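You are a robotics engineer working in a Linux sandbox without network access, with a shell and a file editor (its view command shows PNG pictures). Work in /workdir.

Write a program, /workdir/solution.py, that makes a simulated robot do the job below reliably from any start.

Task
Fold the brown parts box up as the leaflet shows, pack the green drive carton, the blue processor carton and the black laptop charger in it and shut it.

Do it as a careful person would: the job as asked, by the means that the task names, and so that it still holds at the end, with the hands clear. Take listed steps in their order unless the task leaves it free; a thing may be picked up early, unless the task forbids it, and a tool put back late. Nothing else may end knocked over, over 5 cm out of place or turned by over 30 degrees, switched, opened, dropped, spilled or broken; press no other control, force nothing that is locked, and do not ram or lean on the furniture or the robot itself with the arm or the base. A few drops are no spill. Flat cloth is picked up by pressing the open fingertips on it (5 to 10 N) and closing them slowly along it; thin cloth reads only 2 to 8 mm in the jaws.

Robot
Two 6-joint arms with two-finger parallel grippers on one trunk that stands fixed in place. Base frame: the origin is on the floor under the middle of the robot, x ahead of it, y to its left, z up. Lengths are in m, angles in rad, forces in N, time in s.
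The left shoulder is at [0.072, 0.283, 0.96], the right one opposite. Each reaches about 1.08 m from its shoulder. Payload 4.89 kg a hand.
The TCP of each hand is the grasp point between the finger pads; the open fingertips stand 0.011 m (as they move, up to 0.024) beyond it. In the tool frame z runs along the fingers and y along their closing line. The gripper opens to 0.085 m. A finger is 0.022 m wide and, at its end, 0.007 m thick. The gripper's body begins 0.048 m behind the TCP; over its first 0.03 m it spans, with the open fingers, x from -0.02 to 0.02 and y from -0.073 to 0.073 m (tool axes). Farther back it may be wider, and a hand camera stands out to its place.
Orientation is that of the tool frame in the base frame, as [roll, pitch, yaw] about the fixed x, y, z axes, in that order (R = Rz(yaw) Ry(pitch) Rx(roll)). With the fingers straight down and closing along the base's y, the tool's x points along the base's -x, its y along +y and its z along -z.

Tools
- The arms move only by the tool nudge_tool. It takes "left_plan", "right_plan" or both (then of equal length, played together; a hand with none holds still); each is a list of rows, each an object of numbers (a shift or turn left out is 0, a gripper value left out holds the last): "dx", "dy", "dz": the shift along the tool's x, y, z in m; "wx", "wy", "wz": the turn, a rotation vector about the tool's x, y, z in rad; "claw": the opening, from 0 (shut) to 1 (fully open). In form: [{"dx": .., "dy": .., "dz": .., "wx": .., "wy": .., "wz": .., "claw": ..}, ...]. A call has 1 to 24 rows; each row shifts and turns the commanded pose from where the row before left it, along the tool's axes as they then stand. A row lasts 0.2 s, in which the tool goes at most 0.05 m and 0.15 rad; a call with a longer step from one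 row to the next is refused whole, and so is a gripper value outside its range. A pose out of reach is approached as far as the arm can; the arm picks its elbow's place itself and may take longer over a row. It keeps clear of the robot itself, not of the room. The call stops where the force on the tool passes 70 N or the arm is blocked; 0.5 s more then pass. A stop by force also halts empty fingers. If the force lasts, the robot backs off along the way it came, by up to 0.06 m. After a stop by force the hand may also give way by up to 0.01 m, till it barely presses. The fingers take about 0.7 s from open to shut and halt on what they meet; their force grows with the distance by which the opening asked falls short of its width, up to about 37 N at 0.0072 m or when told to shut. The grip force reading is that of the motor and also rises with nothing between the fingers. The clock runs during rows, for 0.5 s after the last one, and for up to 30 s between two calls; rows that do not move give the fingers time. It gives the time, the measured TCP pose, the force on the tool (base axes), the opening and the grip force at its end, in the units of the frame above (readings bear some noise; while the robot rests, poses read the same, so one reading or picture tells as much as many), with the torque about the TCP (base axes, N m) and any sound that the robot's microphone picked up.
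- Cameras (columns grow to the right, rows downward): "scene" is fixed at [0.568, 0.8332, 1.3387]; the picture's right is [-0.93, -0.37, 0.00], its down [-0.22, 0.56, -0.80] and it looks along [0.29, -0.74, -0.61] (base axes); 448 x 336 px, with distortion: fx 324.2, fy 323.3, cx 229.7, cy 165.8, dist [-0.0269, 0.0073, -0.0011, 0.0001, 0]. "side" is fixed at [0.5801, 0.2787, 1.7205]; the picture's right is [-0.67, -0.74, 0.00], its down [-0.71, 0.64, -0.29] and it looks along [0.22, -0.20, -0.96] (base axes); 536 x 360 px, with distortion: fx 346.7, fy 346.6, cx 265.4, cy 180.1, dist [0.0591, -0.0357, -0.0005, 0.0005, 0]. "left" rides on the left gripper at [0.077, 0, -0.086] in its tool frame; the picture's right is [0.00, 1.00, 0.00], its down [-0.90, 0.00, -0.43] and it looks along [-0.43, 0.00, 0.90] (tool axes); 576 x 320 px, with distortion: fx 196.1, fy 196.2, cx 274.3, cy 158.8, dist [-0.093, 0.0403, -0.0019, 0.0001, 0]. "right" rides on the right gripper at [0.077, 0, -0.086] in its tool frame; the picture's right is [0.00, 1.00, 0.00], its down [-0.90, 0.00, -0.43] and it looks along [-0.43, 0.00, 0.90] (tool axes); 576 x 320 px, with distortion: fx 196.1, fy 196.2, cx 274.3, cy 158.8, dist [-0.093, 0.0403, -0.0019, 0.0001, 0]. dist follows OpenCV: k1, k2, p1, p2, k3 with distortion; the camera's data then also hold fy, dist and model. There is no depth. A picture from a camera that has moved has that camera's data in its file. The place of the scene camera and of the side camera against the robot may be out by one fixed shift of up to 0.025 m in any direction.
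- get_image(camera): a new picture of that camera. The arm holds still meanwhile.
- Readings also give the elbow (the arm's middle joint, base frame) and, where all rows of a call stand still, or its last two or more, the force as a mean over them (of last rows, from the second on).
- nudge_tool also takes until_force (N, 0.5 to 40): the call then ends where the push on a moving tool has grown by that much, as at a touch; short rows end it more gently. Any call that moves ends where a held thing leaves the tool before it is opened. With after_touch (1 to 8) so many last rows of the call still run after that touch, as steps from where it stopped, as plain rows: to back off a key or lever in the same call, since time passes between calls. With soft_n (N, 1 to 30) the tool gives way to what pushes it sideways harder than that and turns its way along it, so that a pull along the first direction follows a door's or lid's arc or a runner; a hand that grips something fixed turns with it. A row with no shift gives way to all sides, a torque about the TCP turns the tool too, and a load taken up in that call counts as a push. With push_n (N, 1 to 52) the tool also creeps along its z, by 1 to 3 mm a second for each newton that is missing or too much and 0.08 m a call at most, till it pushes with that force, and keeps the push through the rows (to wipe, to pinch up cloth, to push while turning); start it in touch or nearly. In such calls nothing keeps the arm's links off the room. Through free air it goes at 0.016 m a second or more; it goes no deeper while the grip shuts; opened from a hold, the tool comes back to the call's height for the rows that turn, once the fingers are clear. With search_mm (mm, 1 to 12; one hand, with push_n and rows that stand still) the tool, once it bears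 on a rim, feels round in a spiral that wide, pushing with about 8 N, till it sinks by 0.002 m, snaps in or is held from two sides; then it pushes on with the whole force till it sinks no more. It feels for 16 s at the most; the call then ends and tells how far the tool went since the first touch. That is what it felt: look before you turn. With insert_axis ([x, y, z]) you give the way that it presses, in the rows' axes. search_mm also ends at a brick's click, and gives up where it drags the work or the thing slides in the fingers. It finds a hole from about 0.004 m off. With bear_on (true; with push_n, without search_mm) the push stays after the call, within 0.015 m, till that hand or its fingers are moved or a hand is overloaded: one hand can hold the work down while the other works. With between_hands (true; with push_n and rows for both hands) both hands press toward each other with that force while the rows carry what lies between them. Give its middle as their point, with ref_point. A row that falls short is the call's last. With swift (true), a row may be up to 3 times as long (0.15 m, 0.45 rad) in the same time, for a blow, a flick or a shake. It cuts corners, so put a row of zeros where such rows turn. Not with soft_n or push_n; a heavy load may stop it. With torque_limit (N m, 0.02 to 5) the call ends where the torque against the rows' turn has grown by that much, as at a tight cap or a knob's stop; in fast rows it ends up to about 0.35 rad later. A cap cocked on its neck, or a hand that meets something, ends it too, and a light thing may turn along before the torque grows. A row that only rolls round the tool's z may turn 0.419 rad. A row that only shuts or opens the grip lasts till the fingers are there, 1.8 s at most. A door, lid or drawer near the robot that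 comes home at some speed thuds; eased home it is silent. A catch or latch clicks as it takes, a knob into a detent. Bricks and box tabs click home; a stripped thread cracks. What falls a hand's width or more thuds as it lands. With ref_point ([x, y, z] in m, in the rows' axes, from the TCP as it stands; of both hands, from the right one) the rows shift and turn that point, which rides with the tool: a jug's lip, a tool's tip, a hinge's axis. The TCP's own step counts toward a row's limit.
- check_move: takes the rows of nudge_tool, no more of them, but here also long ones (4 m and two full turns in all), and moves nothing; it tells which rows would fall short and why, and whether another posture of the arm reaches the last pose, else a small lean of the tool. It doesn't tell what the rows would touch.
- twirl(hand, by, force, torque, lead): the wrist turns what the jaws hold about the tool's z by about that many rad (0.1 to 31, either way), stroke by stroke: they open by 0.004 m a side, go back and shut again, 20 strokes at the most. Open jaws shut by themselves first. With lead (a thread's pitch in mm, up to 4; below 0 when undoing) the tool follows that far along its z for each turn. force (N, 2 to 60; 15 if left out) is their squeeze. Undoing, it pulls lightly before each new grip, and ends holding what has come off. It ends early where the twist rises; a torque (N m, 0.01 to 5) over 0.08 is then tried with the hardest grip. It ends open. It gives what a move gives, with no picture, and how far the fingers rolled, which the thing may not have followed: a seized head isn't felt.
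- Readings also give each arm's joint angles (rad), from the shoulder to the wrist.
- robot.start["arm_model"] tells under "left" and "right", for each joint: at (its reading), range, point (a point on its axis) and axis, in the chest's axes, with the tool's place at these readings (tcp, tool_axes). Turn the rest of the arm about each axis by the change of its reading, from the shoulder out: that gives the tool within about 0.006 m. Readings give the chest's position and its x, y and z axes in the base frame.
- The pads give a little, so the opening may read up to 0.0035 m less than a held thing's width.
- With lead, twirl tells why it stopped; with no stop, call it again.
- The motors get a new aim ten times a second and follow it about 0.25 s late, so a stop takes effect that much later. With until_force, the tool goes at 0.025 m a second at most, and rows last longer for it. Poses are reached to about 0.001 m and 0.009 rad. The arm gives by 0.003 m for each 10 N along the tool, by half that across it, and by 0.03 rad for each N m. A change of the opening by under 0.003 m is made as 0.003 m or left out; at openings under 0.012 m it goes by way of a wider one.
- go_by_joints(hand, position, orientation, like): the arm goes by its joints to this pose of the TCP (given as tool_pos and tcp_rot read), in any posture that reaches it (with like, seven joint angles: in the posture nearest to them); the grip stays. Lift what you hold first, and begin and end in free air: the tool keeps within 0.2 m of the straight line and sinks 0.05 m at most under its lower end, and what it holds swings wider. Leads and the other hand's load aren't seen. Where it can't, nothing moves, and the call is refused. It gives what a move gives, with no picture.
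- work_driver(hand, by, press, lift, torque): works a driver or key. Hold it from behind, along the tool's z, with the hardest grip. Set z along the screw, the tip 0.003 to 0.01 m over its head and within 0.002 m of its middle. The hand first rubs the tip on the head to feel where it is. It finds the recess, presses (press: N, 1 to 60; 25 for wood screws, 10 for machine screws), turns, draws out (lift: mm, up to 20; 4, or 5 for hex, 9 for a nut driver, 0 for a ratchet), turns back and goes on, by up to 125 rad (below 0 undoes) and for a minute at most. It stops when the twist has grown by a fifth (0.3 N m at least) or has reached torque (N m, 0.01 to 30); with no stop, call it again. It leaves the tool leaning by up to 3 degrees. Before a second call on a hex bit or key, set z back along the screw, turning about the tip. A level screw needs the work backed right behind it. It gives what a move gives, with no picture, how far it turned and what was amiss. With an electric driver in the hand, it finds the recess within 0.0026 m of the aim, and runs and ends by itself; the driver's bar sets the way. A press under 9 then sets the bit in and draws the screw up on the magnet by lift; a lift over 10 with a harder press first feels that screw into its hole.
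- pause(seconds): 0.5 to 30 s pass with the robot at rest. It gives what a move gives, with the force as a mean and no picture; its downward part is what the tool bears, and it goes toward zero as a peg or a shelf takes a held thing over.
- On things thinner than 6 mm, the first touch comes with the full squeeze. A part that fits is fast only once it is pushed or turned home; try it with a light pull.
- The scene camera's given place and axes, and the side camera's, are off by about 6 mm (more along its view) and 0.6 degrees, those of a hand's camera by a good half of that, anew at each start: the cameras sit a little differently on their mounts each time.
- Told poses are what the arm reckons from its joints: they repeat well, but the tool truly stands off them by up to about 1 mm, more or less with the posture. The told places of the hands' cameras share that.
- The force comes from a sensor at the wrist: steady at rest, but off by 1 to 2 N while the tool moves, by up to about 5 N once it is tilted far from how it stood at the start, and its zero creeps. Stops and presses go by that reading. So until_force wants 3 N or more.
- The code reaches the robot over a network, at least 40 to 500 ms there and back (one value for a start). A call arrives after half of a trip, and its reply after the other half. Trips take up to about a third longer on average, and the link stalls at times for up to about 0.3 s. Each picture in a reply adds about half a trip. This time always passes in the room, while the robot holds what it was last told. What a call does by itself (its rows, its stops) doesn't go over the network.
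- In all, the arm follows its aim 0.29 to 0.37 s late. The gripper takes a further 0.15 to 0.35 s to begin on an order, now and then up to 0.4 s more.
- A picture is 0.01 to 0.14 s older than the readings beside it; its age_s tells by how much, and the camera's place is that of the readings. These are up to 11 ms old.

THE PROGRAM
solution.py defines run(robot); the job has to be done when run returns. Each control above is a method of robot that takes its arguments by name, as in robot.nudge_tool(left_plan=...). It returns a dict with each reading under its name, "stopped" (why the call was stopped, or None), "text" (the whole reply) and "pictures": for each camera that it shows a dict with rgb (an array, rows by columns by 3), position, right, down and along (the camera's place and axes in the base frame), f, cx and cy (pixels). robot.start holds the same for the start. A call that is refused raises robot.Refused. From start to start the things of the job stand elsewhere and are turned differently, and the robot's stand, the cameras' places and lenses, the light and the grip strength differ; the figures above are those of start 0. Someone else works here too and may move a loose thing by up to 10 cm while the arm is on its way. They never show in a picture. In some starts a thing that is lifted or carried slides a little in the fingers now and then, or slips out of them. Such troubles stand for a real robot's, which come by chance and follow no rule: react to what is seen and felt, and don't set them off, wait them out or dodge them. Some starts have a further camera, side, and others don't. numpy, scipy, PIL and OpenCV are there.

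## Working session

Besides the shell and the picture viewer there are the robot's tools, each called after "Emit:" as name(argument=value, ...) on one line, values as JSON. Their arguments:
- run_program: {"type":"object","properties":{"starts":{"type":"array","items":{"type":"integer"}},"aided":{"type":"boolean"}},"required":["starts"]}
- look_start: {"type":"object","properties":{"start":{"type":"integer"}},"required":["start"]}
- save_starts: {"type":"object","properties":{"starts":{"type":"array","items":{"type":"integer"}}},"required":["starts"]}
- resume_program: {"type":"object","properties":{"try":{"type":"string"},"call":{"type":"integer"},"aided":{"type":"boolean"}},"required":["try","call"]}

Start 0 reads:
clock: 0.0
left_tool_pos: [0.5665, 0.3305, 1.0199]
left_tcp_rot: [3.141, -0.002, -3.141]
left_contact_force: [0.0, 0.0, 0.0]
left_ft_torque: [0.01, 0.0, 0.0]
left_finger_gap: 0.0853
left_finger_force: 0.0
left_joint angles: [-0.089, 0.058, 0.0, 1.831, 1.887, 1.571, -0.089]
left_elbow: [0.085, 0.4149, 1.3839]
right_tool_pos: [0.6366, -0.2249, 1.0207]
right_tcp_rot: [3.14, 0.0, -3.142]
right_contact_force: [0.0, 0.0, -0.1]
right_ft_torque: [0.02, 0.0, 0.01]
right_finger_gap: 0.0853
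right_finger_force: 0.2
right_joint angles: [0.105, 0.278, 0.0, 1.567, 1.845, 1.569, 0.105]
right_elbow: [0.1751, -0.401, 1.369]
chest position: [-0.0, 0.0, 0.9599]
chest axes: [[1.0, -0.0002, 0.0], [0.0002, 1.0, 0.0], [0.0, 0.0, 1.0]]
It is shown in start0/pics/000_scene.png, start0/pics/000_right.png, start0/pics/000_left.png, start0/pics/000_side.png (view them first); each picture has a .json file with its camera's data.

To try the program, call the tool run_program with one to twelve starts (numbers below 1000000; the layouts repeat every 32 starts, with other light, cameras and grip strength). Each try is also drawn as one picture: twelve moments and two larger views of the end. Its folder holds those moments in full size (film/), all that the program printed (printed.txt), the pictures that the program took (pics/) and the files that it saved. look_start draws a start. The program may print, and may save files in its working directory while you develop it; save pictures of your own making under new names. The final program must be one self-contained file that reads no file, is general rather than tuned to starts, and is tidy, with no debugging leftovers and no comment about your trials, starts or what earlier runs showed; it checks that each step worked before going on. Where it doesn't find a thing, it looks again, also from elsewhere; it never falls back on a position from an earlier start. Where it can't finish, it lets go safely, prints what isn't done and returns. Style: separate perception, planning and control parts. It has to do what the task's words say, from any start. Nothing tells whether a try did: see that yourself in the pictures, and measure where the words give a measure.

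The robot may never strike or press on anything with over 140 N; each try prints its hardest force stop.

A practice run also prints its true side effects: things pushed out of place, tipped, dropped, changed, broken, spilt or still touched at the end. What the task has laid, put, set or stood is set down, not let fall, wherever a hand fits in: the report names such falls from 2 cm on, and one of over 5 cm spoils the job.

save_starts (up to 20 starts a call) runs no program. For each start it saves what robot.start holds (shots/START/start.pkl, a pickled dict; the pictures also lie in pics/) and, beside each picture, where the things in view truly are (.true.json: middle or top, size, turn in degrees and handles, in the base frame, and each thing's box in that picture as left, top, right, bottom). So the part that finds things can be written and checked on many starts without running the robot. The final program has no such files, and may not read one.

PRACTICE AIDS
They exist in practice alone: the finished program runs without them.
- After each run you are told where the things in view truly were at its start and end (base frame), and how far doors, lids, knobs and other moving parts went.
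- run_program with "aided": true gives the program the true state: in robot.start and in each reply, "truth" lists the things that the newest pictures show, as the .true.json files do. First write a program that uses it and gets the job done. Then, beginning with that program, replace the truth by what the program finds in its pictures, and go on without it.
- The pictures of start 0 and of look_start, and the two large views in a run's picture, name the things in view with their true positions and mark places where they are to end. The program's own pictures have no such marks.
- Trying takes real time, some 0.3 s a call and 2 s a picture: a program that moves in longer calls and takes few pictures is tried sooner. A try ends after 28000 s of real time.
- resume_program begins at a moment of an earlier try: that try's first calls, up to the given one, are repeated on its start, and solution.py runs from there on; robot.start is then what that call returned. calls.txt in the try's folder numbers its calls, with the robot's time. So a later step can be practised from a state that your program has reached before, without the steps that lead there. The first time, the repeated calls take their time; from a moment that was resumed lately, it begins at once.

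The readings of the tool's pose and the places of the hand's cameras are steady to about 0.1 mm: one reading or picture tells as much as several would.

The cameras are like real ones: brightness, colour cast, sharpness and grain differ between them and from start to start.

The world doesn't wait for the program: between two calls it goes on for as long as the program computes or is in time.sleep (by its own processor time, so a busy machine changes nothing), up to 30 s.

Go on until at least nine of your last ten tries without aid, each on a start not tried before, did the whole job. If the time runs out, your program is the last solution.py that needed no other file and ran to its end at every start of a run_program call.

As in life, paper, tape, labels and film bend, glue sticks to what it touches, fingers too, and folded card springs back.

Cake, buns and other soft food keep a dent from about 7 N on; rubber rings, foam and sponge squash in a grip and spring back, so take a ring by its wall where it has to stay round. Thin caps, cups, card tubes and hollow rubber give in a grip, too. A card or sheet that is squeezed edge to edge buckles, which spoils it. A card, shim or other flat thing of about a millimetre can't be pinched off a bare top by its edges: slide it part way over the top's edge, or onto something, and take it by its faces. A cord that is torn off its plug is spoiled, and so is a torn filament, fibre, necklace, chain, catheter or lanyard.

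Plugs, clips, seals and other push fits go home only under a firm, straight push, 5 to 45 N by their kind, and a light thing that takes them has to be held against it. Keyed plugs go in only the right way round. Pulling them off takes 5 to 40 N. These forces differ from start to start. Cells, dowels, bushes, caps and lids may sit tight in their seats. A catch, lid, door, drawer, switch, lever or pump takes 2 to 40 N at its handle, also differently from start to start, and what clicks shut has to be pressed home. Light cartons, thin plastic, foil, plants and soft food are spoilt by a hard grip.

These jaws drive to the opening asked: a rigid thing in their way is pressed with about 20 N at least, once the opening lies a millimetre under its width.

```bash
cd /workdir; ls -laR . | head -50; for f in start0/pics/*.json; do echo $f; cat $f; echo; done; nproc; free -g; python3 -V
```

```text
.:
total 16
drwxr-xr-x  4 agent agent 4096 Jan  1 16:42 .
drwxr-xr-x 22 root  root  4096 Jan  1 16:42 ..
drwxr-xr-x  2 agent agent 4096 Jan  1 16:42 pics
drwxr-xr-x  3 agent agent 4096 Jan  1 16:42 start0

./pics:
total 8
drwxr-xr-x 2 agent agent 4096 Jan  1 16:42 .
drwxr-xr-x 4 agent agent 4096 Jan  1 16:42 ..

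./start0:
total 12
drwxr-xr-x 3 agent agent 4096 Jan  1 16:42 .
drwxr-xr-x 4 agent agent 4096 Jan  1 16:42 ..
drwxr-xr-x 2 agent agent 4096 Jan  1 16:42 pics

./start0/pics:
total 1136
drwxr-xr-x 2 agent agent   4096 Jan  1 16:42 .
drwxr-xr-x 3 agent agent   4096 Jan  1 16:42 ..
-rw-r--r-- 1 agent agent    273 Jan  1  1970 000_left.json
-rw-r--r-- 1 agent agent 271782 Jan  1  1970 000_left.png
-rw-r--r-- 1 agent agent    270 Jan  1  1970 000_right.json
-rw-r--r-- 1 agent agent 301017 Jan  1  1970 000_right.png
-rw-r--r-- 1 agent agent    277 Jan  1  1970 000_scene.json
-rw-r--r-- 1 agent agent 232184 Jan  1  1970 000_scene.png
-rw-r--r-- 1 agent agent    277 Jan  1  1970 000_side.json
-rw-r--r-- 1 agent agent 326653 Jan  1  1970 000_side.png
start0/pics/000_left.json
{"position": [0.4896, 0.3308, 1.1063], "right": [-0.0001, 1.0, -0.0009], "down": [0.903, 0.0005, 0.4297], "along": [0.4297, -0.0007, -0.903], "f": 196.1, "cx": 274.3, "cy": 158.8, "fy": 196.2, "dist": [-0.093, 0.0403, -0.0019, 0.0001, 0], "model": "radial", "age_s": 0.101}
start0/pics/000_right.json
{"position": [0.56, -0.225, 1.1078], "right": [0.0008, 1.0, 0.0007], "down": [0.9026, -0.001, 0.4305], "along": [0.4305, 0.0002, -0.9026], "f": 196.1, "cx": 274.3, "cy": 158.8, "fy": 196.2, "dist": [-0.093, 0.0403, -0.0019, 0.0001, 0], "model": "radial", "age_s": 0.105}
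start0/pics/000_scene.json
{"position": [0.568, 0.8332, 1.3387], "right": [-0.9294, -0.3691, 0.0], "down": [-0.2238, 0.5636, -0.7952], "along": [0.2935, -0.7391, -0.6064], "f": 324.2, "cx": 229.7, "cy": 165.8, "fy": 323.3, "dist": [-0.0269, 0.0073, -0.0011, 0.0001, 0], "model": "radial", "age_s": 0.109}
start0/pics/000_side.json
{"position": [0.5801, 0.2787, 1.7205], "right": [-0.6713, -0.7412, 0.0], "down": [-0.7088, 0.642, -0.2921], "along": [0.2165, -0.1961, -0.9564], "f": 346.7, "cx": 265.4, "cy": 180.1, "fy": 346.6, "dist": [0.0591, -0.0357, -0.0005, 0.0005, 0], "model": "radial", "age_s": 0.102}
2
               total        used        free      shared  buff/cache   available
Mem:               3           0           3           0           0           3
Swap:              0           0           0
Python 3.13.15
```

View /workdir/start0/pics/000_scene.png

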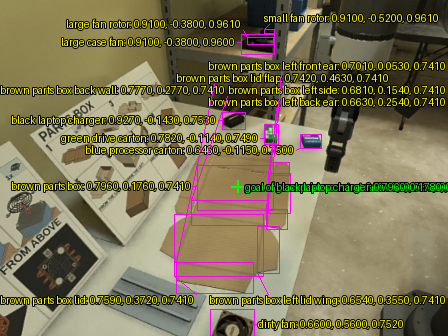

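View /workdir/start0/pics/000_side.png

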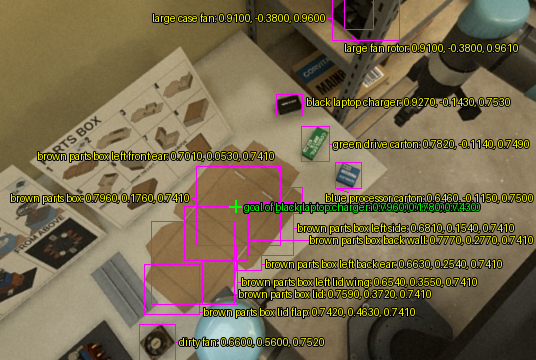

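View /workdir/start0/pics/000_left.png

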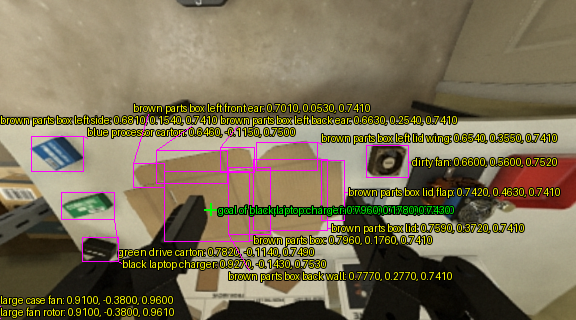

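View /workdir/start0/pics/000_right.png

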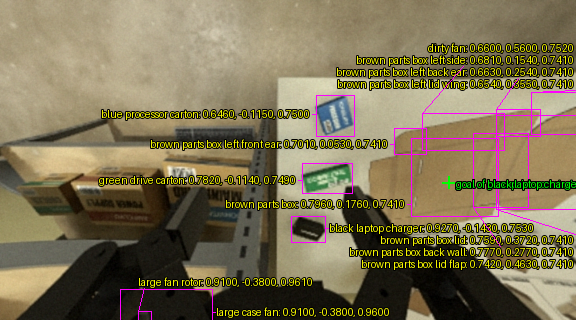

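Emit:
save_starts(starts=[0,1,2,3,4,5,6,7,8,9,10,11,12,13,14,15,16,17,18,19])

```text
shots/0: start.pkl, pics/000_scene.true.json, pics/000_right.true.json, pics/000_left.true.json, pics/000_side.true.json
shots/1: start.pkl, pics/000_scene.true.json, pics/000_right.true.json, pics/000_left.true.json, pics/000_side.true.json
shots/2: start.pkl, pics/000_scene.true.json, pics/000_right.true.json, pics/000_left.true.json, pics/000_side.true.json
shots/3: start.pkl, pics/000_scene.true.json, pics/000_right.true.json, pics/000_left.true.json, pics/000_side.true.json
shots/4: start.pkl, pics/000_scene.true.json, pics/000_right.true.json, pics/000_left.true.json, pics/000_side.true.json
shots/5: start.pkl, pics/000_scene.true.json, pics/000_right.true.json, pics/000_left.true.json, pics/000_side.true.json
shots/6: start.pkl, pics/000_scene.true.json, pics/000_right.true.json, pics/000_left.true.json, pics/000_side.true.json
shots/7: start.pkl, pics/000_scene.true.json, pics/000_right.true.json, pics/000_left.true.json, pics/000_side.true.json
shots/8: start.pkl, pics/000_scene.true.json, pics/000_right.true.json, pics/000_left.true.json, pics/000_side.true.json
shots/9: start.pkl, pics/000_scene.true.json, pics/000_right.true.json, pics/000_left.true.json, pics/000_side.true.json
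shots/10: start.pkl, pics/000_scene.true.json, pics/000_right.true.json, pics/000_left.true.json, pics/000_side.true.json
shots/11: start.pkl, pics/000_scene.true.json, pics/000_right.true.json, pics/000_left.true.json, pics/000_side.true.json
shots/12: start.pkl, pics/000_scene.true.json, pics/000_right.true.json, pics/000_left.true.json, pics/000_side.true.json
shots/13: start.pkl, pics/000_scene.true.json, pics/000_right.true.json, pics/000_left.true.json, pics/000_side.true.json
shots/14: start.pkl, pics/000_scene.true.json, pics/000_right.true.json, pics/000_left.true.json, pics/000_side.true.json
shots/15: start.pkl, pics/000_scene.true.json, pics/000_right.true.json, pics/000_left.true.json, pics/000_side.true.json
shots/16: start.pkl, pics/000_scene.true.json, pics/000_right.true.json, pics/000_left.true.json, pics/000_side.true.json
shots/17: start.pkl, pics/000_scene.true.json, pics/000_right.true.json, pics/000_left.true.json, pics/000_side.true.json
shots/18: start.pkl, pics/000_scene.true.json, pics/000_right.true.json, pics/000_left.true.json, pics/000_side.true.json
shots/19: start.pkl, pics/000_scene.true.json, pics/000_right.true.json, pics/000_left.true.json, pics/000_side.true.json
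```

Emit:
save_starts(starts=[20,21,22,23,24,25,26,27,28,29,30,31])

```text
shots/20: start.pkl, pics/000_scene.true.json, pics/000_right.true.json, pics/000_left.true.json, pics/000_side.true.json
shots/21: start.pkl, pics/000_scene.true.json, pics/000_right.true.json, pics/000_left.true.json, pics/000_side.true.json
shots/22: start.pkl, pics/000_scene.true.json, pics/000_right.true.json, pics/000_left.true.json, pics/000_side.true.json
shots/23: start.pkl, pics/000_scene.true.json, pics/000_right.true.json, pics/000_left.true.json, pics/000_side.true.json
shots/24: start.pkl, pics/000_scene.true.json, pics/000_right.true.json, pics/000_left.true.json, pics/000_side.true.json
shots/25: start.pkl, pics/000_scene.true.json, pics/000_right.true.json, pics/000_left.true.json, pics/000_side.true.json
shots/26: start.pkl, pics/000_scene.true.json, pics/000_right.true.json, pics/000_left.true.json, pics/000_side.true.json
shots/27: start.pkl, pics/000_scene.true.json, pics/000_right.true.json, pics/000_left.true.json, pics/000_side.true.json
shots/28: start.pkl, pics/000_scene.true.json, pics/000_right.true.json, pics/000_left.true.json, pics/000_side.true.json
shots/29: start.pkl, pics/000_scene.true.json, pics/000_right.true.json, pics/000_left.true.json, pics/000_side.true.json
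shots/30: start.pkl, pics/000_scene.true.json, pics/000_right.true.json, pics/000_left.true.json, pics/000_side.true.json
shots/31: start.pkl, pics/000_scene.true.json, pics/000_right.true.json, pics/000_left.true.json, pics/000_side.true.json
```

```bash
cd /workdir; ls -R shots/0; cat shots/0/pics/000_side.true.json; python3 -c "
import pickle
d=pickle.load(open('shots/0/start.pkl','rb'))
for k,v in d.items():
    if k=='pictures':
        for c,p in v.items(): print(c,{a:(b if a!='rgb' else b.shape) for a,b in p.items()})
    else: print(k,':',v)
"; pip list 2>/dev/null
```

```text
shots/0:
pics
start.pkl

shots/0/pics:
000_left.json
000_left.png
000_left.true.json
000_right.json
000_right.png
000_right.true.json
000_scene.json
000_scene.png
000_scene.true.json
000_side.json
000_side.png
000_side.true.json
{"time_s": 0.0, "things": [{"name": "brown parts box", "centre": [0.796, 0.176, 0.741], "size": [0.183, 0.153, 0.003], "yaw": 11.0, "tilt": 0, "foot_top_z": [0.74, 0.743], "box": [196, 166, 280, 245]}, {"name": "green drive carton", "centre": [0.782, -0.114, 0.749], "size": [0.1, 0.04, 0.018], "yaw": 107.0, "tilt": 0, "foot_top_z": [0.74, 0.758], "box": [301, 126, 329, 161]}, {"name": "brown parts box inside", "top": [0.796, 0.178, 0.743], "size": [0.156, 0.116], "yaw": 11.0}, {"name": "blue processor carton", "centre": [0.646, -0.115, 0.75], "size": [0.055, 0.055, 0.02], "yaw": 23.0, "tilt": 0, "foot_top_z": [0.74, 0.76], "box": [335, 162, 361, 188]}, {"name": "black laptop charger", "centre": [0.927, -0.143, 0.753], "size": [0.072, 0.044, 0.026], "yaw": -114.0, "tilt": 0, "foot_top_z": [0.74, 0.766], "box": [276, 94, 302, 115]}, {"name": "brown parts box left lid wing", "centre": [0.654, 0.355, 0.741], "handles": [[0.637, 0.364, 0.741]], "moves": "turns", "axis":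 [-0.19, 0.98, 0.0], "pivot": [0.674, 0.356, 0.741], "now": 0.0, "shut_open": [90.0, 0.0], "box": [202, 261, 237, 304]}, {"name": "brown parts box left back ear", "centre": [0.663, 0.254, 0.741], "handles": [[0.668, 0.278, 0.741]], "moves": "turns", "axis": [0.98, 0.19, 0.0], "pivot": [0.667, 0.226, 0.741], "now": 0.0, "shut_open": [90.0, 0.0], "box": [236, 245, 261, 270]}, {"name": "large fan rotor", "centre": [0.91, -0.38, 0.961], "moves": "turns", "axis": [0.0, 0.0, 1.0], "pivot": [0.91, -0.38, 0.957], "now": 0.0, "shut_open": [0.0, 360.0], "box": [344, -2, 373, 29]}, {"name": "large case fan", "centre": [0.91, -0.38, 0.96], "size": [0.12, 0.12, 0.025], "yaw": -90.0, "tilt": 0, "foot_top_z": [0.948, 0.973], "box": [332, -2, 399, 40]}, {"name": "brown parts box lid", "centre": [0.759, 0.372, 0.741], "moves": "turns", "axis": [0.98, 0.19, 0.0], "pivot": [0.773, 0.301, 0.741], "now": 0.0, "shut_open": [90.0, 0.0], "box": [151, 221, 234, 304]}, {"name": "brown parts box left side", "centre": [0.681, 0.154, 0.741], "moves": "turns", "axis": [-0.19, 0.98, 0.0], "pivot": [0.707, 0.159, 0.741], "now": 0.0, "shut_open": [90.0, 0.0], "box": [248, 202, 293, 255]}, {"name": "brown parts box back wall", "centre": [0.777, 0.277, 0.741], "moves": "turns", "axis": [0.98, 0.19, 0.0], "pivot": [0.782, 0.251, 0.741], "now": -0.0, "shut_open": [90.0, 0.0], "box": [184, 206, 247, 260]}, {"name": "brown parts box lid flap", "centre": [0.742, 0.463, 0.741], "handles": [[0.739, 0.476, 0.741]], "moves": "turns", "axis": [0.98, 0.19, 0.0], "pivot": [0.746, 0.442, 0.741], "now": 0.0, "shut_open": [90.0, 0.0], "box": [144, 264, 199, 314]}, {"name": "dirty fan", "centre": [0.66, 0.56, 0.752], "size": [0.06, 0.06, 0.025], "yaw": -90.0, "tilt": 0, "foot_top_z": [0.74, 0.765], "box": [139, 324, 175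, 362]}, {"name": "brown parts box left front ear", "centre": [0.701, 0.053, 0.741], "handles": [[0.715, 0.033, 0.741]], "moves": "turns", "axis": [-0.98, -0.19, 0.0], "pivot": [0.695, 0.082, 0.741], "now": -0.0, "shut_open": [90.0, 0.0], "box": [281, 187, 302, 213]}, {"name": "small fan rotor", "centre": [0.91, -0.52, 0.961], "moves": "turns", "axis": [0.0, 0.0, 1.0], "pivot": [0.91, -0.52, 0.957], "now": 0.0, "shut_open": [0.0, 360.0]}]}stopped : None
text : clock: 0.0
left_tool_pos: [0.5665, 0.3305, 1.0199]
left_tcp_rot: [3.141, -0.002, -3.141]
left_contact_force: [0.0, 0.0, 0.0]
left_ft_torque: [0.01, 0.0, 0.0]
left_finger_gap: 0.0853
left_finger_force: 0.0
left_joint angles: [-0.089, 0.058, 0.0, 1.831, 1.887, 1.571, -0.089]
left_elbow: [0.085, 0.4149, 1.3839]
right_tool_pos: [0.6366, -0.2249, 1.0207]
right_tcp_rot: [3.14, 0.0, -3.142]
right_contact_force: [0.0, 0.0, -0.1]
right_ft_torque: [0.02, 0.0, 0.01]
right_finger_gap: 0.0853
right_finger_force: 0.2
right_joint angles: [0.105, 0.278, 0.0, 1.567, 1.845, 1.569, 0.105]
right_elbow: [0.1751, -0.401, 1.369]
chest position: [-0.0, 0.0, 0.9599]
chest axes: [[1.0, -0.0002, 0.0], [0.0002, 1.0, 0.0], [0.0, 0.0, 1.0]]
clock : 0.0
left_tool_pos : [0.5665, 0.3305, 1.0199]
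left_tcp_rot : [3.141, -0.002, -3.141]
left_contact_force : [0.0, 0.0, 0.0]
left_ft_torque : [0.01, 0.0, 0.0]
left_finger_gap : 0.0853
left_finger_force : 0.0
left_joint angles : [-0.089, 0.058, 0.0, 1.831, 1.887, 1.571, -0.089]
left_elbow : [0.085, 0.4149, 1.3839]
right_tool_pos : [0.6366, -0.2249, 1.0207]
right_tcp_rot : [3.14, 0.0, -3.142]
right_contact_force : [0.0, 0.0, -0.1]
right_ft_torque : [0.02, 0.0, 0.01]
right_finger_gap : 0.0853
right_finger_force : 0.2
right_joint angles : [0.105, 0.278, 0.0, 1.567, 1.845, 1.569, 0.105]
right_elbow : [0.1751, -0.401, 1.369]
chest position : [-0.0, 0.0, 0.9599]
chest axes : [[1.0, -0.0002, 0.0], [0.0002, 1.0, 0.0], [0.0, 0.0, 1.0]]
scene {'position': array([0.568 , 0.8332, 1.3387]), 'right': array([-0.9294, -0.3691,  0.    ]), 'down': array([-0.2238,  0.5636, -0.7952]), 'along': array([ 0.2935, -0.7391, -0.6064]), 'f': 324.2, 'cx': 229.7, 'cy': 165.8, 'fy': 323.3, 'dist': array([-0.0269,  0.0073, -0.0011,  0.0001,  0.    ]), 'model': 'radial', 'age_s': 0.109, 'rgb': (336, 448, 3)}
right {'position': array([ 0.56  , -0.225 ,  1.1078]), 'right': array([8.e-04, 1.e+00, 7.e-04]), 'down': array([ 0.9026, -0.001 ,  0.4305]), 'along': array([ 4.305e-01,  2.000e-04, -9.026e-01]), 'f': 196.1, 'cx': 274.3, 'cy': 158.8, 'fy': 196.2, 'dist': array([-0.093 ,  0.0403, -0.0019,  0.0001,  0.    ]), 'model': 'radial', 'age_s': 0.105, 'rgb': (320, 576, 3)}
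left {'position': array([0.4896, 0.3308, 1.1063]), 'right': array([-1.e-04,  1.e+00, -9.e-04]), 'down': array([9.030e-01, 5.000e-04, 4.297e-01]), 'along': array([ 4.297e-01, -7.000e-04, -9.030e-01]), 'f': 196.1, 'cx': 274.3, 'cy': 158.8, 'fy': 196.2, 'dist': array([-0.093 ,  0.0403, -0.0019,  0.0001,  0.    ]), 'model': 'radial', 'age_s': 0.101, 'rgb': (320, 576, 3)}
side {'position': array([0.5801, 0.2787, 1.7205]), 'right': array([-0.6713, -0.7412,  0.    ]), 'down': array([-0.7088,  0.642 , -0.2921]), 'along': array([ 0.2165, -0.1961, -0.9564]), 'f': 346.7, 'cx': 265.4, 'cy': 180.1, 'fy': 346.6, 'dist': array([ 0.0591, -0.0357, -0.0005,  0.0005,  0.    ]), 'model': 'radial', 'age_s': 0.102, 'rgb': (360, 536, 3)}
arm_model : {'left': {'at': [-0.08884, 0.05742, 0.00017, 1.83085, 1.88722, 1.5708, -0.08849], 'range': [[-2.96706, 2.96706], [-1.65806, 1.95477], [0.0, 0.0], [0.03491, 2.86234], [-1.15192, 4.76475], [-2.96706, 2.96706], [-3.05433, 3.05433]], 'point': [[0.06, 0.42, 0.0], [0.0722, 0.2825, 0.0], [0.0722, 0.2825, 0.0], [0.0849, 0.4152, 0.4243], [0.4558, 0.4482, 0.3019], [0.4671, 0.3218, 0.3019], [0.5666, 0.3306, 0.2018]], 'axis': [[0.0, 0.0, -1.0], [-0.0888, 0.9961, 0.0], [0.0, 0.0, 0.0], [-0.0888, 0.9961, 0.0], [0.0888, -0.9961, 0.0], [0.9961, 0.0888, -0.001], [0.001, 0.0001, 1.0]], 'slides': [False, False, False, False, False, False, False], 'tcp': [0.5665, 0.3306, 0.0598], 'tool_axes': [[-1.0, -0.0005, 0.001], [-0.0005, 1.0, -0.0001], [-0.001, -0.0001, -1.0]]}, 'right': {'at': [0.10402, 0.27716, 0.0, 1.56748, 1.84464, 1.56905, 0.10455], 'range': [[-2.96706, 2.96706], [-1.65806, 1.95477], [0.0, 0.0], [0.03491, 2.86234], [-1.15192, 4.76475], [-2.96706, 2.96706], [-3.05433, 3.05433]], 'point': [[0.06, -0.42, 0.0], [0.0457, -0.2827, 0.0], [0.0457, -0.2827, 0.0], [0.175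, -0.401, 0.4088], [0.5503, -0.3618, 0.3028], [0.5371, -0.2355, 0.3028], [0.6366, -0.2249, 0.2028]], 'axis': [[0.0, 0.0, 1.0], [-0.1038, 0.9946, 0.0], [0.0, 0.0, 0.0], [-0.1038, 0.9946, 0.0], [0.1038, -0.9946, 0.0], [-0.9946, -0.1038, 0.0], [-0.0002, 0.0017, -1.0]], 'slides': [False, False, False, False, False, False, False], 'tcp': [0.6366, -0.2247, 0.0607], 'tool_axes': [[-1.0, 0.0006, 0.0002], [0.0006, 1.0, 0.0017], [-0.0002, 0.0017, -1.0]]}}
```

```bash
cd /workdir; mkdir -p tmp; python3 -c "
import numpy, scipy, cv2, PIL; print(numpy.__version__, scipy.__version__, cv2.__version__, PIL.__version__)
import importlib
for m in ['mujoco','matplotlib','skimage','sklearn','torch','numba']:
    try: importlib.import_module(m); print(m,'yes')
    except Exception as e: print(m,'no')
"; which gcc g++ cc; python3 -c "
import cv2
for c in ['scene','side','left','right']:
    im=cv2.imread(f'shots/0/pics/000_{c}.png'); cv2.imwrite(f'tmp/{c}.png',cv2.resize(im,None,fx=3,fy=3,interpolation=cv2.INTER_CUBIC))
"
```

```text
2.3.5 1.16.1 4.12.0 12.3.0
mujoco yes
matplotlib no
skimage no
sklearn no
torch no
numba nowhich: no gcc in (/usr/local/sbin:/usr/local/bin:/usr/sbin:/usr/bin:/sbin:/bin)
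which: no g++ in (/usr/local/sbin:/usr/local/bin:/usr/sbin:/usr/bin:/sbin:/bin)
which: no cc in (/usr/local/sbin:/usr/local/bin:/usr/sbin:/usr/bin:/sbin:/bin)
```

View /workdir/tmp/scene.png

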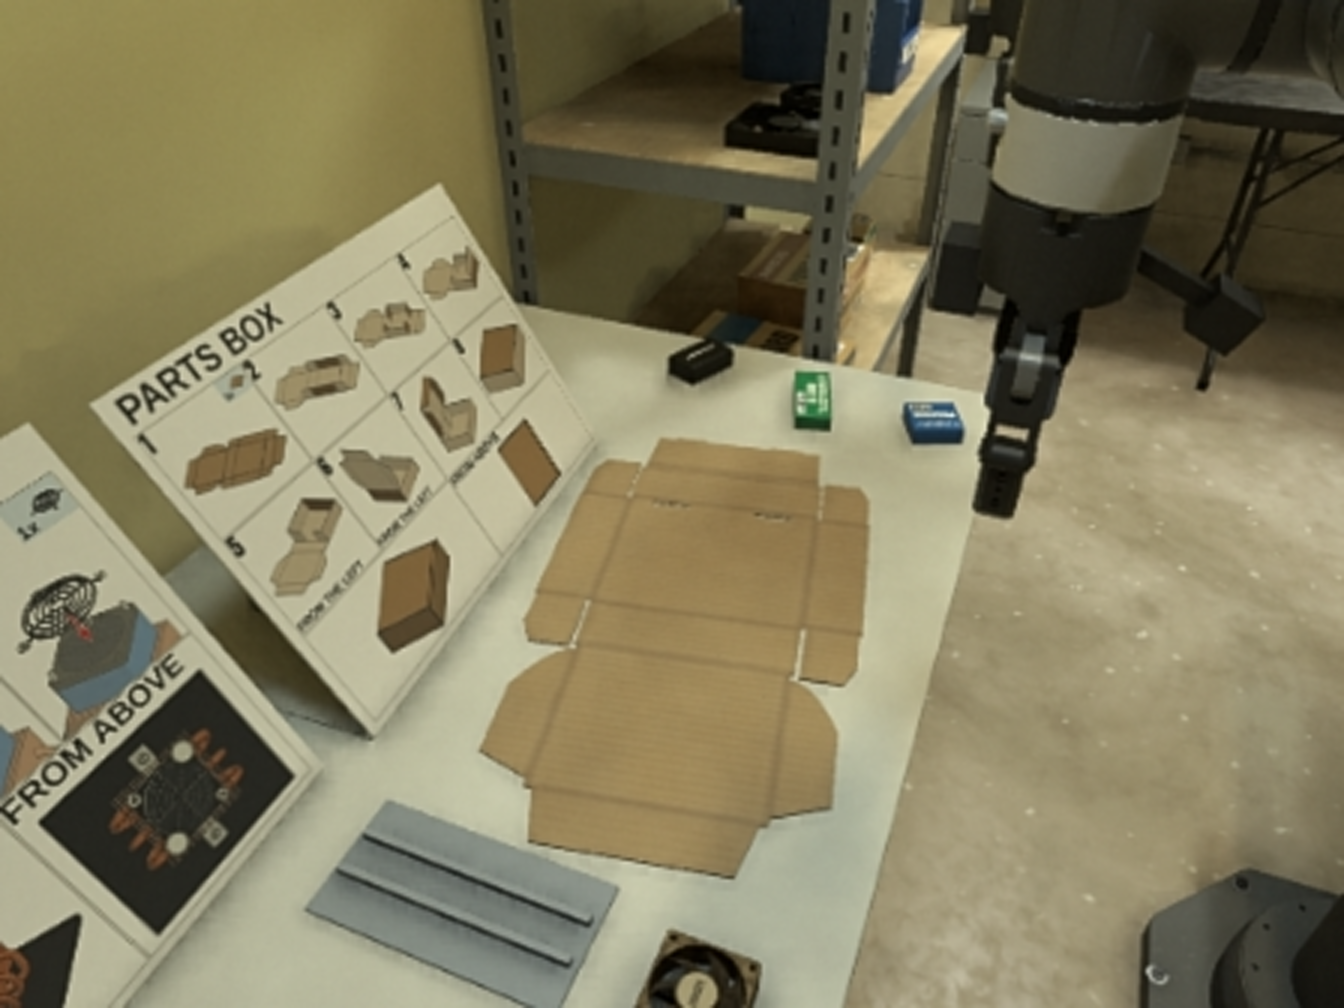

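View /workdir/tmp/side.png

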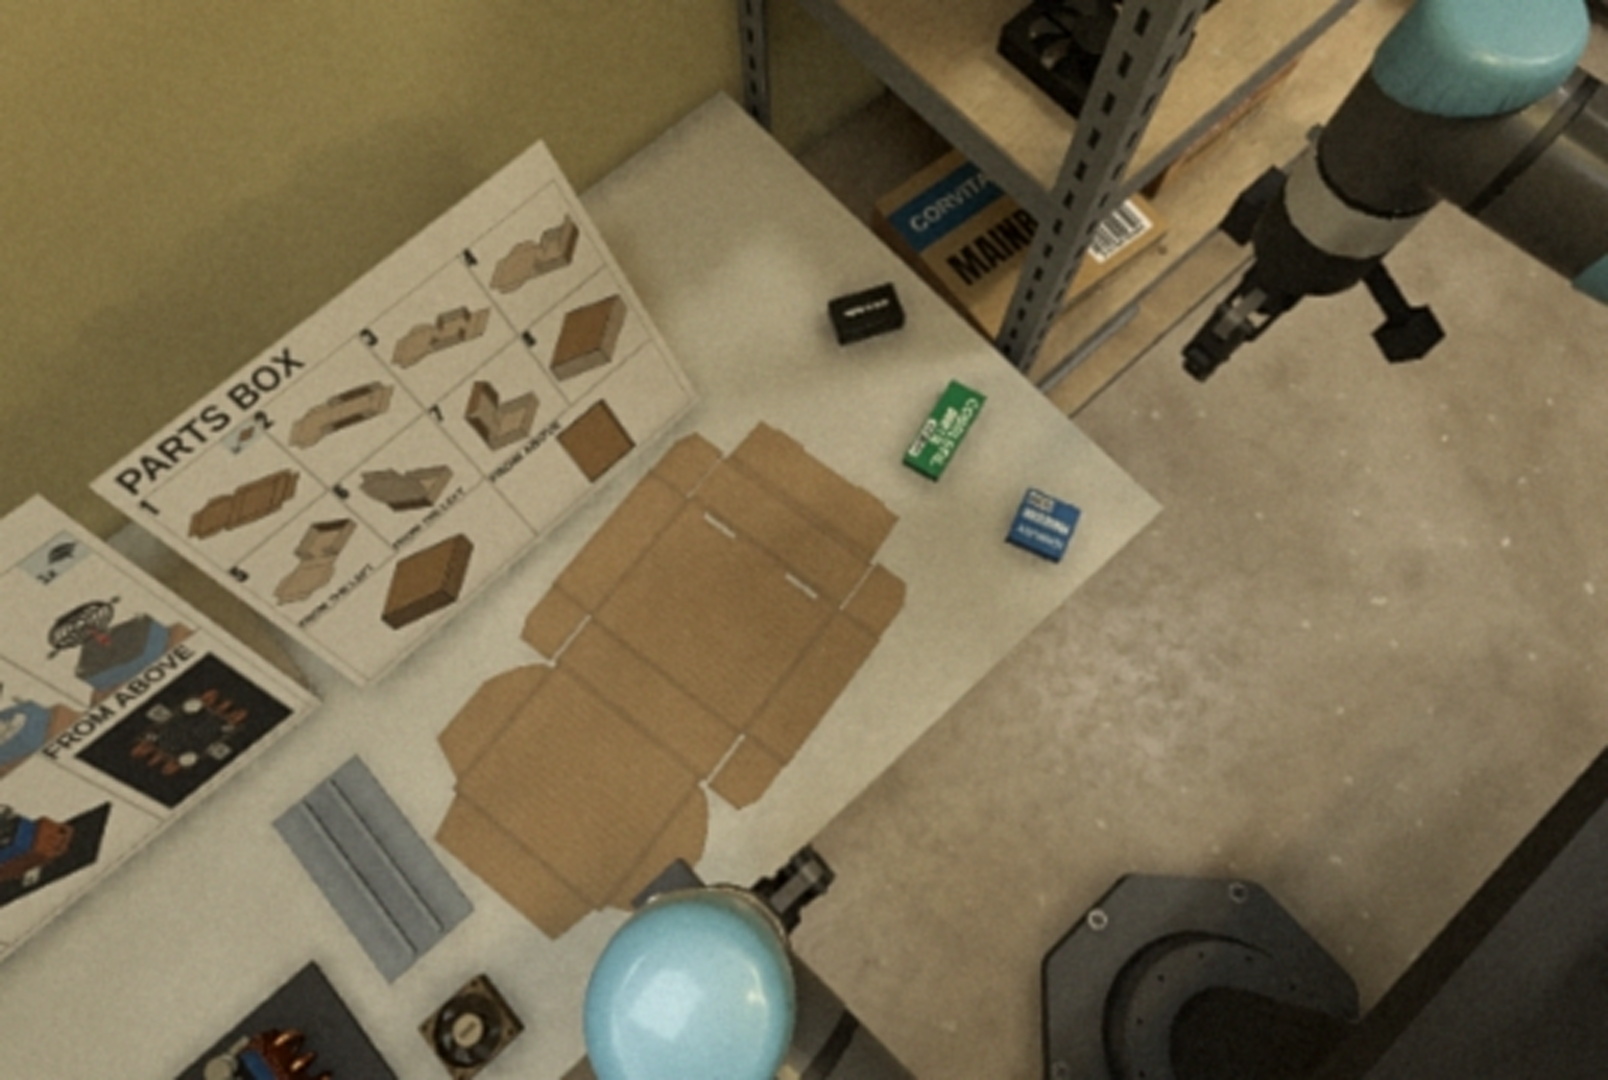

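```bash
cd /workdir; python3 -c "
import json,glob,pickle,numpy as np
names=set()
for s in range(32):
    T={}
    for f in glob.glob(f'shots/{s}/pics/*.true.json'):
        for t in json.load(open(f))['things']: T[t['name']]=t
    d=pickle.load(open(f'shots/{s}/start.pkl','rb'))
    names|=set(T)
    b=T['brown parts box']
    f=lambda n:(T[n]['centre'],T[n]['yaw']) if n in T else None
    print(s,list(d['pictures']),b['centre'],b['size'],b['yaw'],f('green drive carton'),f('blue processor carton'),f('black laptop charger'))
print(sorted(names))
"
```

```text
0 ['scene', 'right', 'left', 'side'] [0.796, 0.176, 0.741] [0.183, 0.153, 0.003] 11.0 ([0.782, -0.114, 0.749], 107.0) ([0.646, -0.115, 0.75], 23.0) ([0.927, -0.143, 0.753], -114.0)
1 ['scene', 'right', 'left', 'side'] [0.744, 0.273, 0.741] [0.183, 0.153, 0.003] -20.0 ([0.823, -0.026, 0.749], 39.0) ([0.633, 0.035, 0.75], -87.0) ([0.95, -0.028, 0.753], 105.0)
2 ['scene', 'right', 'left', 'side'] [0.726, 0.157, 0.741] [0.183, 0.153, 0.003] 21.0 ([0.8, -0.111, 0.749], 85.0) ([0.644, -0.078, 0.75], -178.0) ([0.923, -0.061, 0.753], 0.0)
3 ['scene', 'right', 'left', 'side'] [0.71, 0.208, 0.741] [0.183, 0.153, 0.003] 10.0 ([0.714, -0.051, 0.749], -19.0) ([0.657, -0.142, 0.75], 90.0) ([0.844, -0.049, 0.753], 5.0)
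4 ['scene', 'right', 'left', 'side'] [0.762, 0.123, 0.741] [0.183, 0.153, 0.003] 16.0 ([0.718, -0.146, 0.749], 74.0) ([0.632, -0.133, 0.75], 86.0) ([0.902, -0.141, 0.753], -174.0)
5 ['scene', 'right', 'left', 'side'] [0.77, 0.124, 0.741] [0.183, 0.153, 0.003] -157.0 ([0.811, -0.252, 0.749], 66.0) ([0.674, -0.224, 0.75], 155.0) ([0.956, -0.229, 0.753], 14.0)
6 ['scene', 'right', 'left', 'side'] [0.832, 0.158, 0.741] [0.183, 0.153, 0.003] -12.0 ([0.858, -0.091, 0.749], 109.0) ([0.676, 0.003, 0.75], 85.0) ([0.747, -0.088, 0.753], -23.0)
7 ['scene', 'right', 'left', 'side'] [0.744, 0.159, 0.741] [0.183, 0.153, 0.003] 32.0 ([0.773, -0.107, 0.749], 114.0) ([0.661, -0.112, 0.75], -100.0) ([0.871, -0.137, 0.753], 171.0)
8 ['scene', 'right', 'left', 'side'] [0.759, 0.095, 0.741] [0.183, 0.153, 0.003] 4.0 ([0.734, -0.165, 0.749], 125.0) ([0.622, -0.131, 0.75], -50.0) ([0.9, -0.135, 0.753], 53.0)
9 ['scene', 'right', 'left', 'side'] [0.754, 0.135, 0.741] [0.183, 0.153, 0.003] 5.0 ([0.766, -0.129, 0.749], -117.0) ([0.646, -0.146, 0.75], -104.0) ([0.919, -0.127, 0.753], 103.0)
10 ['scene', 'right', 'left', 'side'] [0.802, 0.076, 0.741] [0.183, 0.153, 0.003] -23.0 ([0.795, -0.145, 0.749], 165.0) ([0.683, -0.146, 0.75], -179.0) ([0.922, -0.133, 0.753], -71.0)
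11 ['scene', 'right', 'left', 'side'] [0.789, 0.175, 0.741] [0.183, 0.153, 0.003] 26.0 ([0.812, -0.062, 0.749], 23.0) ([0.642, -0.138, 0.75], -156.0) ([0.929, -0.095, 0.753], 86.0)
12 ['scene', 'right', 'left', 'side'] [0.732, 0.151, 0.741] [0.183, 0.153, 0.003] -3.0 ([0.796, -0.12, 0.749], -140.0) ([0.662, -0.15, 0.75], 156.0) ([0.909, -0.17, 0.753], -19.0)
13 ['scene', 'right', 'left', 'side'] [0.77, 0.171, 0.741] [0.183, 0.153, 0.003] -38.0 ([0.912, -0.074, 0.749], -28.0) ([0.672, -0.025, 0.75], -38.0) ([0.706, -0.123, 0.753], 149.0)
14 ['scene', 'right', 'left', 'side'] [0.803, 0.161, 0.741] [0.183, 0.153, 0.003] 6.0 ([0.856, -0.132, 0.749], -117.0) ([0.647, -0.114, 0.75], 74.0) ([0.959, -0.03, 0.753], -175.0)
15 ['scene', 'right', 'left', 'side'] [0.789, 0.116, 0.741] [0.183, 0.153, 0.003] 12.0 ([0.808, -0.161, 0.749], 83.0) ([0.728, -0.162, 0.75], 92.0) ([0.924, -0.169, 0.753], 103.0)
16 ['scene', 'right', 'left', 'side'] [0.819, 0.166, 0.741] [0.183, 0.153, 0.003] 8.0 ([0.723, -0.124, 0.749], -11.0) ([0.714, -0.035, 0.75], 77.0) ([0.899, -0.094, 0.753], 152.0)
17 ['scene', 'right', 'left', 'side'] [0.727, 0.163, 0.741] [0.183, 0.153, 0.003] 30.0 ([0.617, -0.14, 0.749], 107.0) ([0.712, -0.175, 0.75], -3.0) ([0.89, -0.151, 0.753], 95.0)
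18 ['scene', 'right', 'left', 'side'] [0.778, 0.172, 0.741] [0.183, 0.153, 0.003] -31.0 ([0.78, -0.154, 0.749], -140.0) ([0.66, -0.046, 0.75], -159.0) ([0.962, -0.059, 0.753], 168.0)
19 ['scene', 'right', 'left', 'side'] [0.778, 0.209, 0.741] [0.183, 0.153, 0.003] -22.0 ([0.941, 0.029, 0.749], 91.0) ([0.745, -0.108, 0.75], 172.0) ([0.928, -0.093, 0.753], -56.0)
20 ['scene', 'right', 'left', 'side'] [0.764, 0.114, 0.741] [0.183, 0.153, 0.003] 17.0 ([0.689, -0.139, 0.749], 159.0) ([0.908, -0.082, 0.75], 29.0) ([0.904, -0.159, 0.753], 3.0)
21 ['scene', 'right', 'left', 'side'] [0.793, 0.161, 0.741] [0.183, 0.153, 0.003] 19.0 ([0.781, -0.126, 0.749], -12.0) ([0.66, -0.139, 0.75], 172.0) ([0.935, -0.133, 0.753], -94.0)
22 ['scene', 'right', 'left', 'side'] [0.798, 0.018, 0.741] [0.183, 0.153, 0.003] 9.0 ([0.859, -0.237, 0.749], 29.0) ([0.74, -0.237, 0.75], -58.0) ([0.968, -0.248, 0.753], 83.0)
23 ['scene', 'right', 'left', 'side'] [0.763, 0.067, 0.741] [0.183, 0.153, 0.003] -1.0 ([0.858, -0.207, 0.749], -179.0) ([0.742, -0.229, 0.75], -64.0) ([0.962, -0.168, 0.753], 4.0)
24 ['scene', 'right', 'left', 'side'] [0.775, 0.159, 0.741] [0.183, 0.153, 0.003] -19.0 ([0.765, -0.142, 0.749], -22.0) ([0.653, -0.059, 0.75], -117.0) ([0.906, -0.122, 0.753], -112.0)
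25 ['scene', 'right', 'left', 'side'] [0.796, 0.127, 0.741] [0.183, 0.153, 0.003] 25.0 ([0.966, -0.112, 0.749], -86.0) ([0.753, -0.178, 0.75], -54.0) ([0.884, -0.171, 0.753], -21.0)
26 ['scene', 'right', 'left', 'side'] [0.765, 0.128, 0.741] [0.183, 0.153, 0.003] -13.0 ([0.825, -0.148, 0.749], 141.0) ([0.699, -0.105, 0.75], 30.0) ([0.995, -0.103, 0.753], -61.0)
27 ['scene', 'right', 'left', 'side'] [0.753, 0.123, 0.741] [0.183, 0.153, 0.003] -5.0 ([0.817, -0.144, 0.749], 25.0) ([0.704, -0.148, 0.75], 47.0) ([0.941, -0.098, 0.753], 26.0)
28 ['scene', 'right', 'left', 'side'] [0.766, 0.15, 0.741] [0.183, 0.153, 0.003] 49.0 ([0.832, -0.1, 0.749], 173.0) ([0.659, -0.111, 0.75], -19.0) ([0.933, -0.162, 0.753], -111.0)
29 ['scene', 'right', 'left', 'side'] [0.765, 0.091, 0.741] [0.183, 0.153, 0.003] -18.0 ([0.774, -0.182, 0.749], -33.0) ([0.668, -0.144, 0.75], -174.0) ([0.945, -0.206, 0.753], -17.0)
30 ['scene', 'right', 'left', 'side'] [0.792, 0.103, 0.741] [0.183, 0.153, 0.003] -1.0 ([0.836, -0.16, 0.749], 72.0) ([0.716, -0.152, 0.75], 17.0) ([0.962, -0.099, 0.753], 86.0)
31 ['scene', 'right', 'left', 'side'] [0.779, 0.168, 0.741] [0.183, 0.153, 0.003] 17.0 ([0.717, -0.064, 0.749], -25.0) ([0.67, -0.154, 0.75], 5.0) ([0.886, -0.142, 0.753], -15.0)
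['black laptop charger', 'blue processor carton', 'brown parts box', 'brown parts box back wall', 'brown parts box front wall', 'brown parts box inner wall', 'brown parts box inside', 'brown parts box left back ear', 'brown parts box left front ear', 'brown parts box left lid wing', 'brown parts box left side', 'brown parts box lid', 'brown parts box lid flap', 'brown parts box right back ear', 'brown parts box right front ear', 'brown parts box right lid wing', 'brown parts box right side', 'brown parts box wall top', 'dirty fan', 'green drive carton', 'knurled thumb nut', 'large case fan', 'large fan rotor', 'ribbed parts rest', 'small case fan', 'small fan rotor']
```

```bash
cd /workdir; python3 -c "
import cv2,numpy as np
for k in range(2):
  ims=[]
  for s in range(16*k,16*k+16):
    im=cv2.imread(f'shots/{s}/pics/000_scene.png'); im=cv2.resize(im,(448,336)); cv2.putText(im,str(s),(5,25),0,0.9,(0,0,255),2); ims.append(im)
  cv2.imwrite(f'tmp/all{k}.png',np.vstack([np.hstack(ims[i*4:i*4+4]) for i in range(4)]))
"
```

```text
(no output)
```

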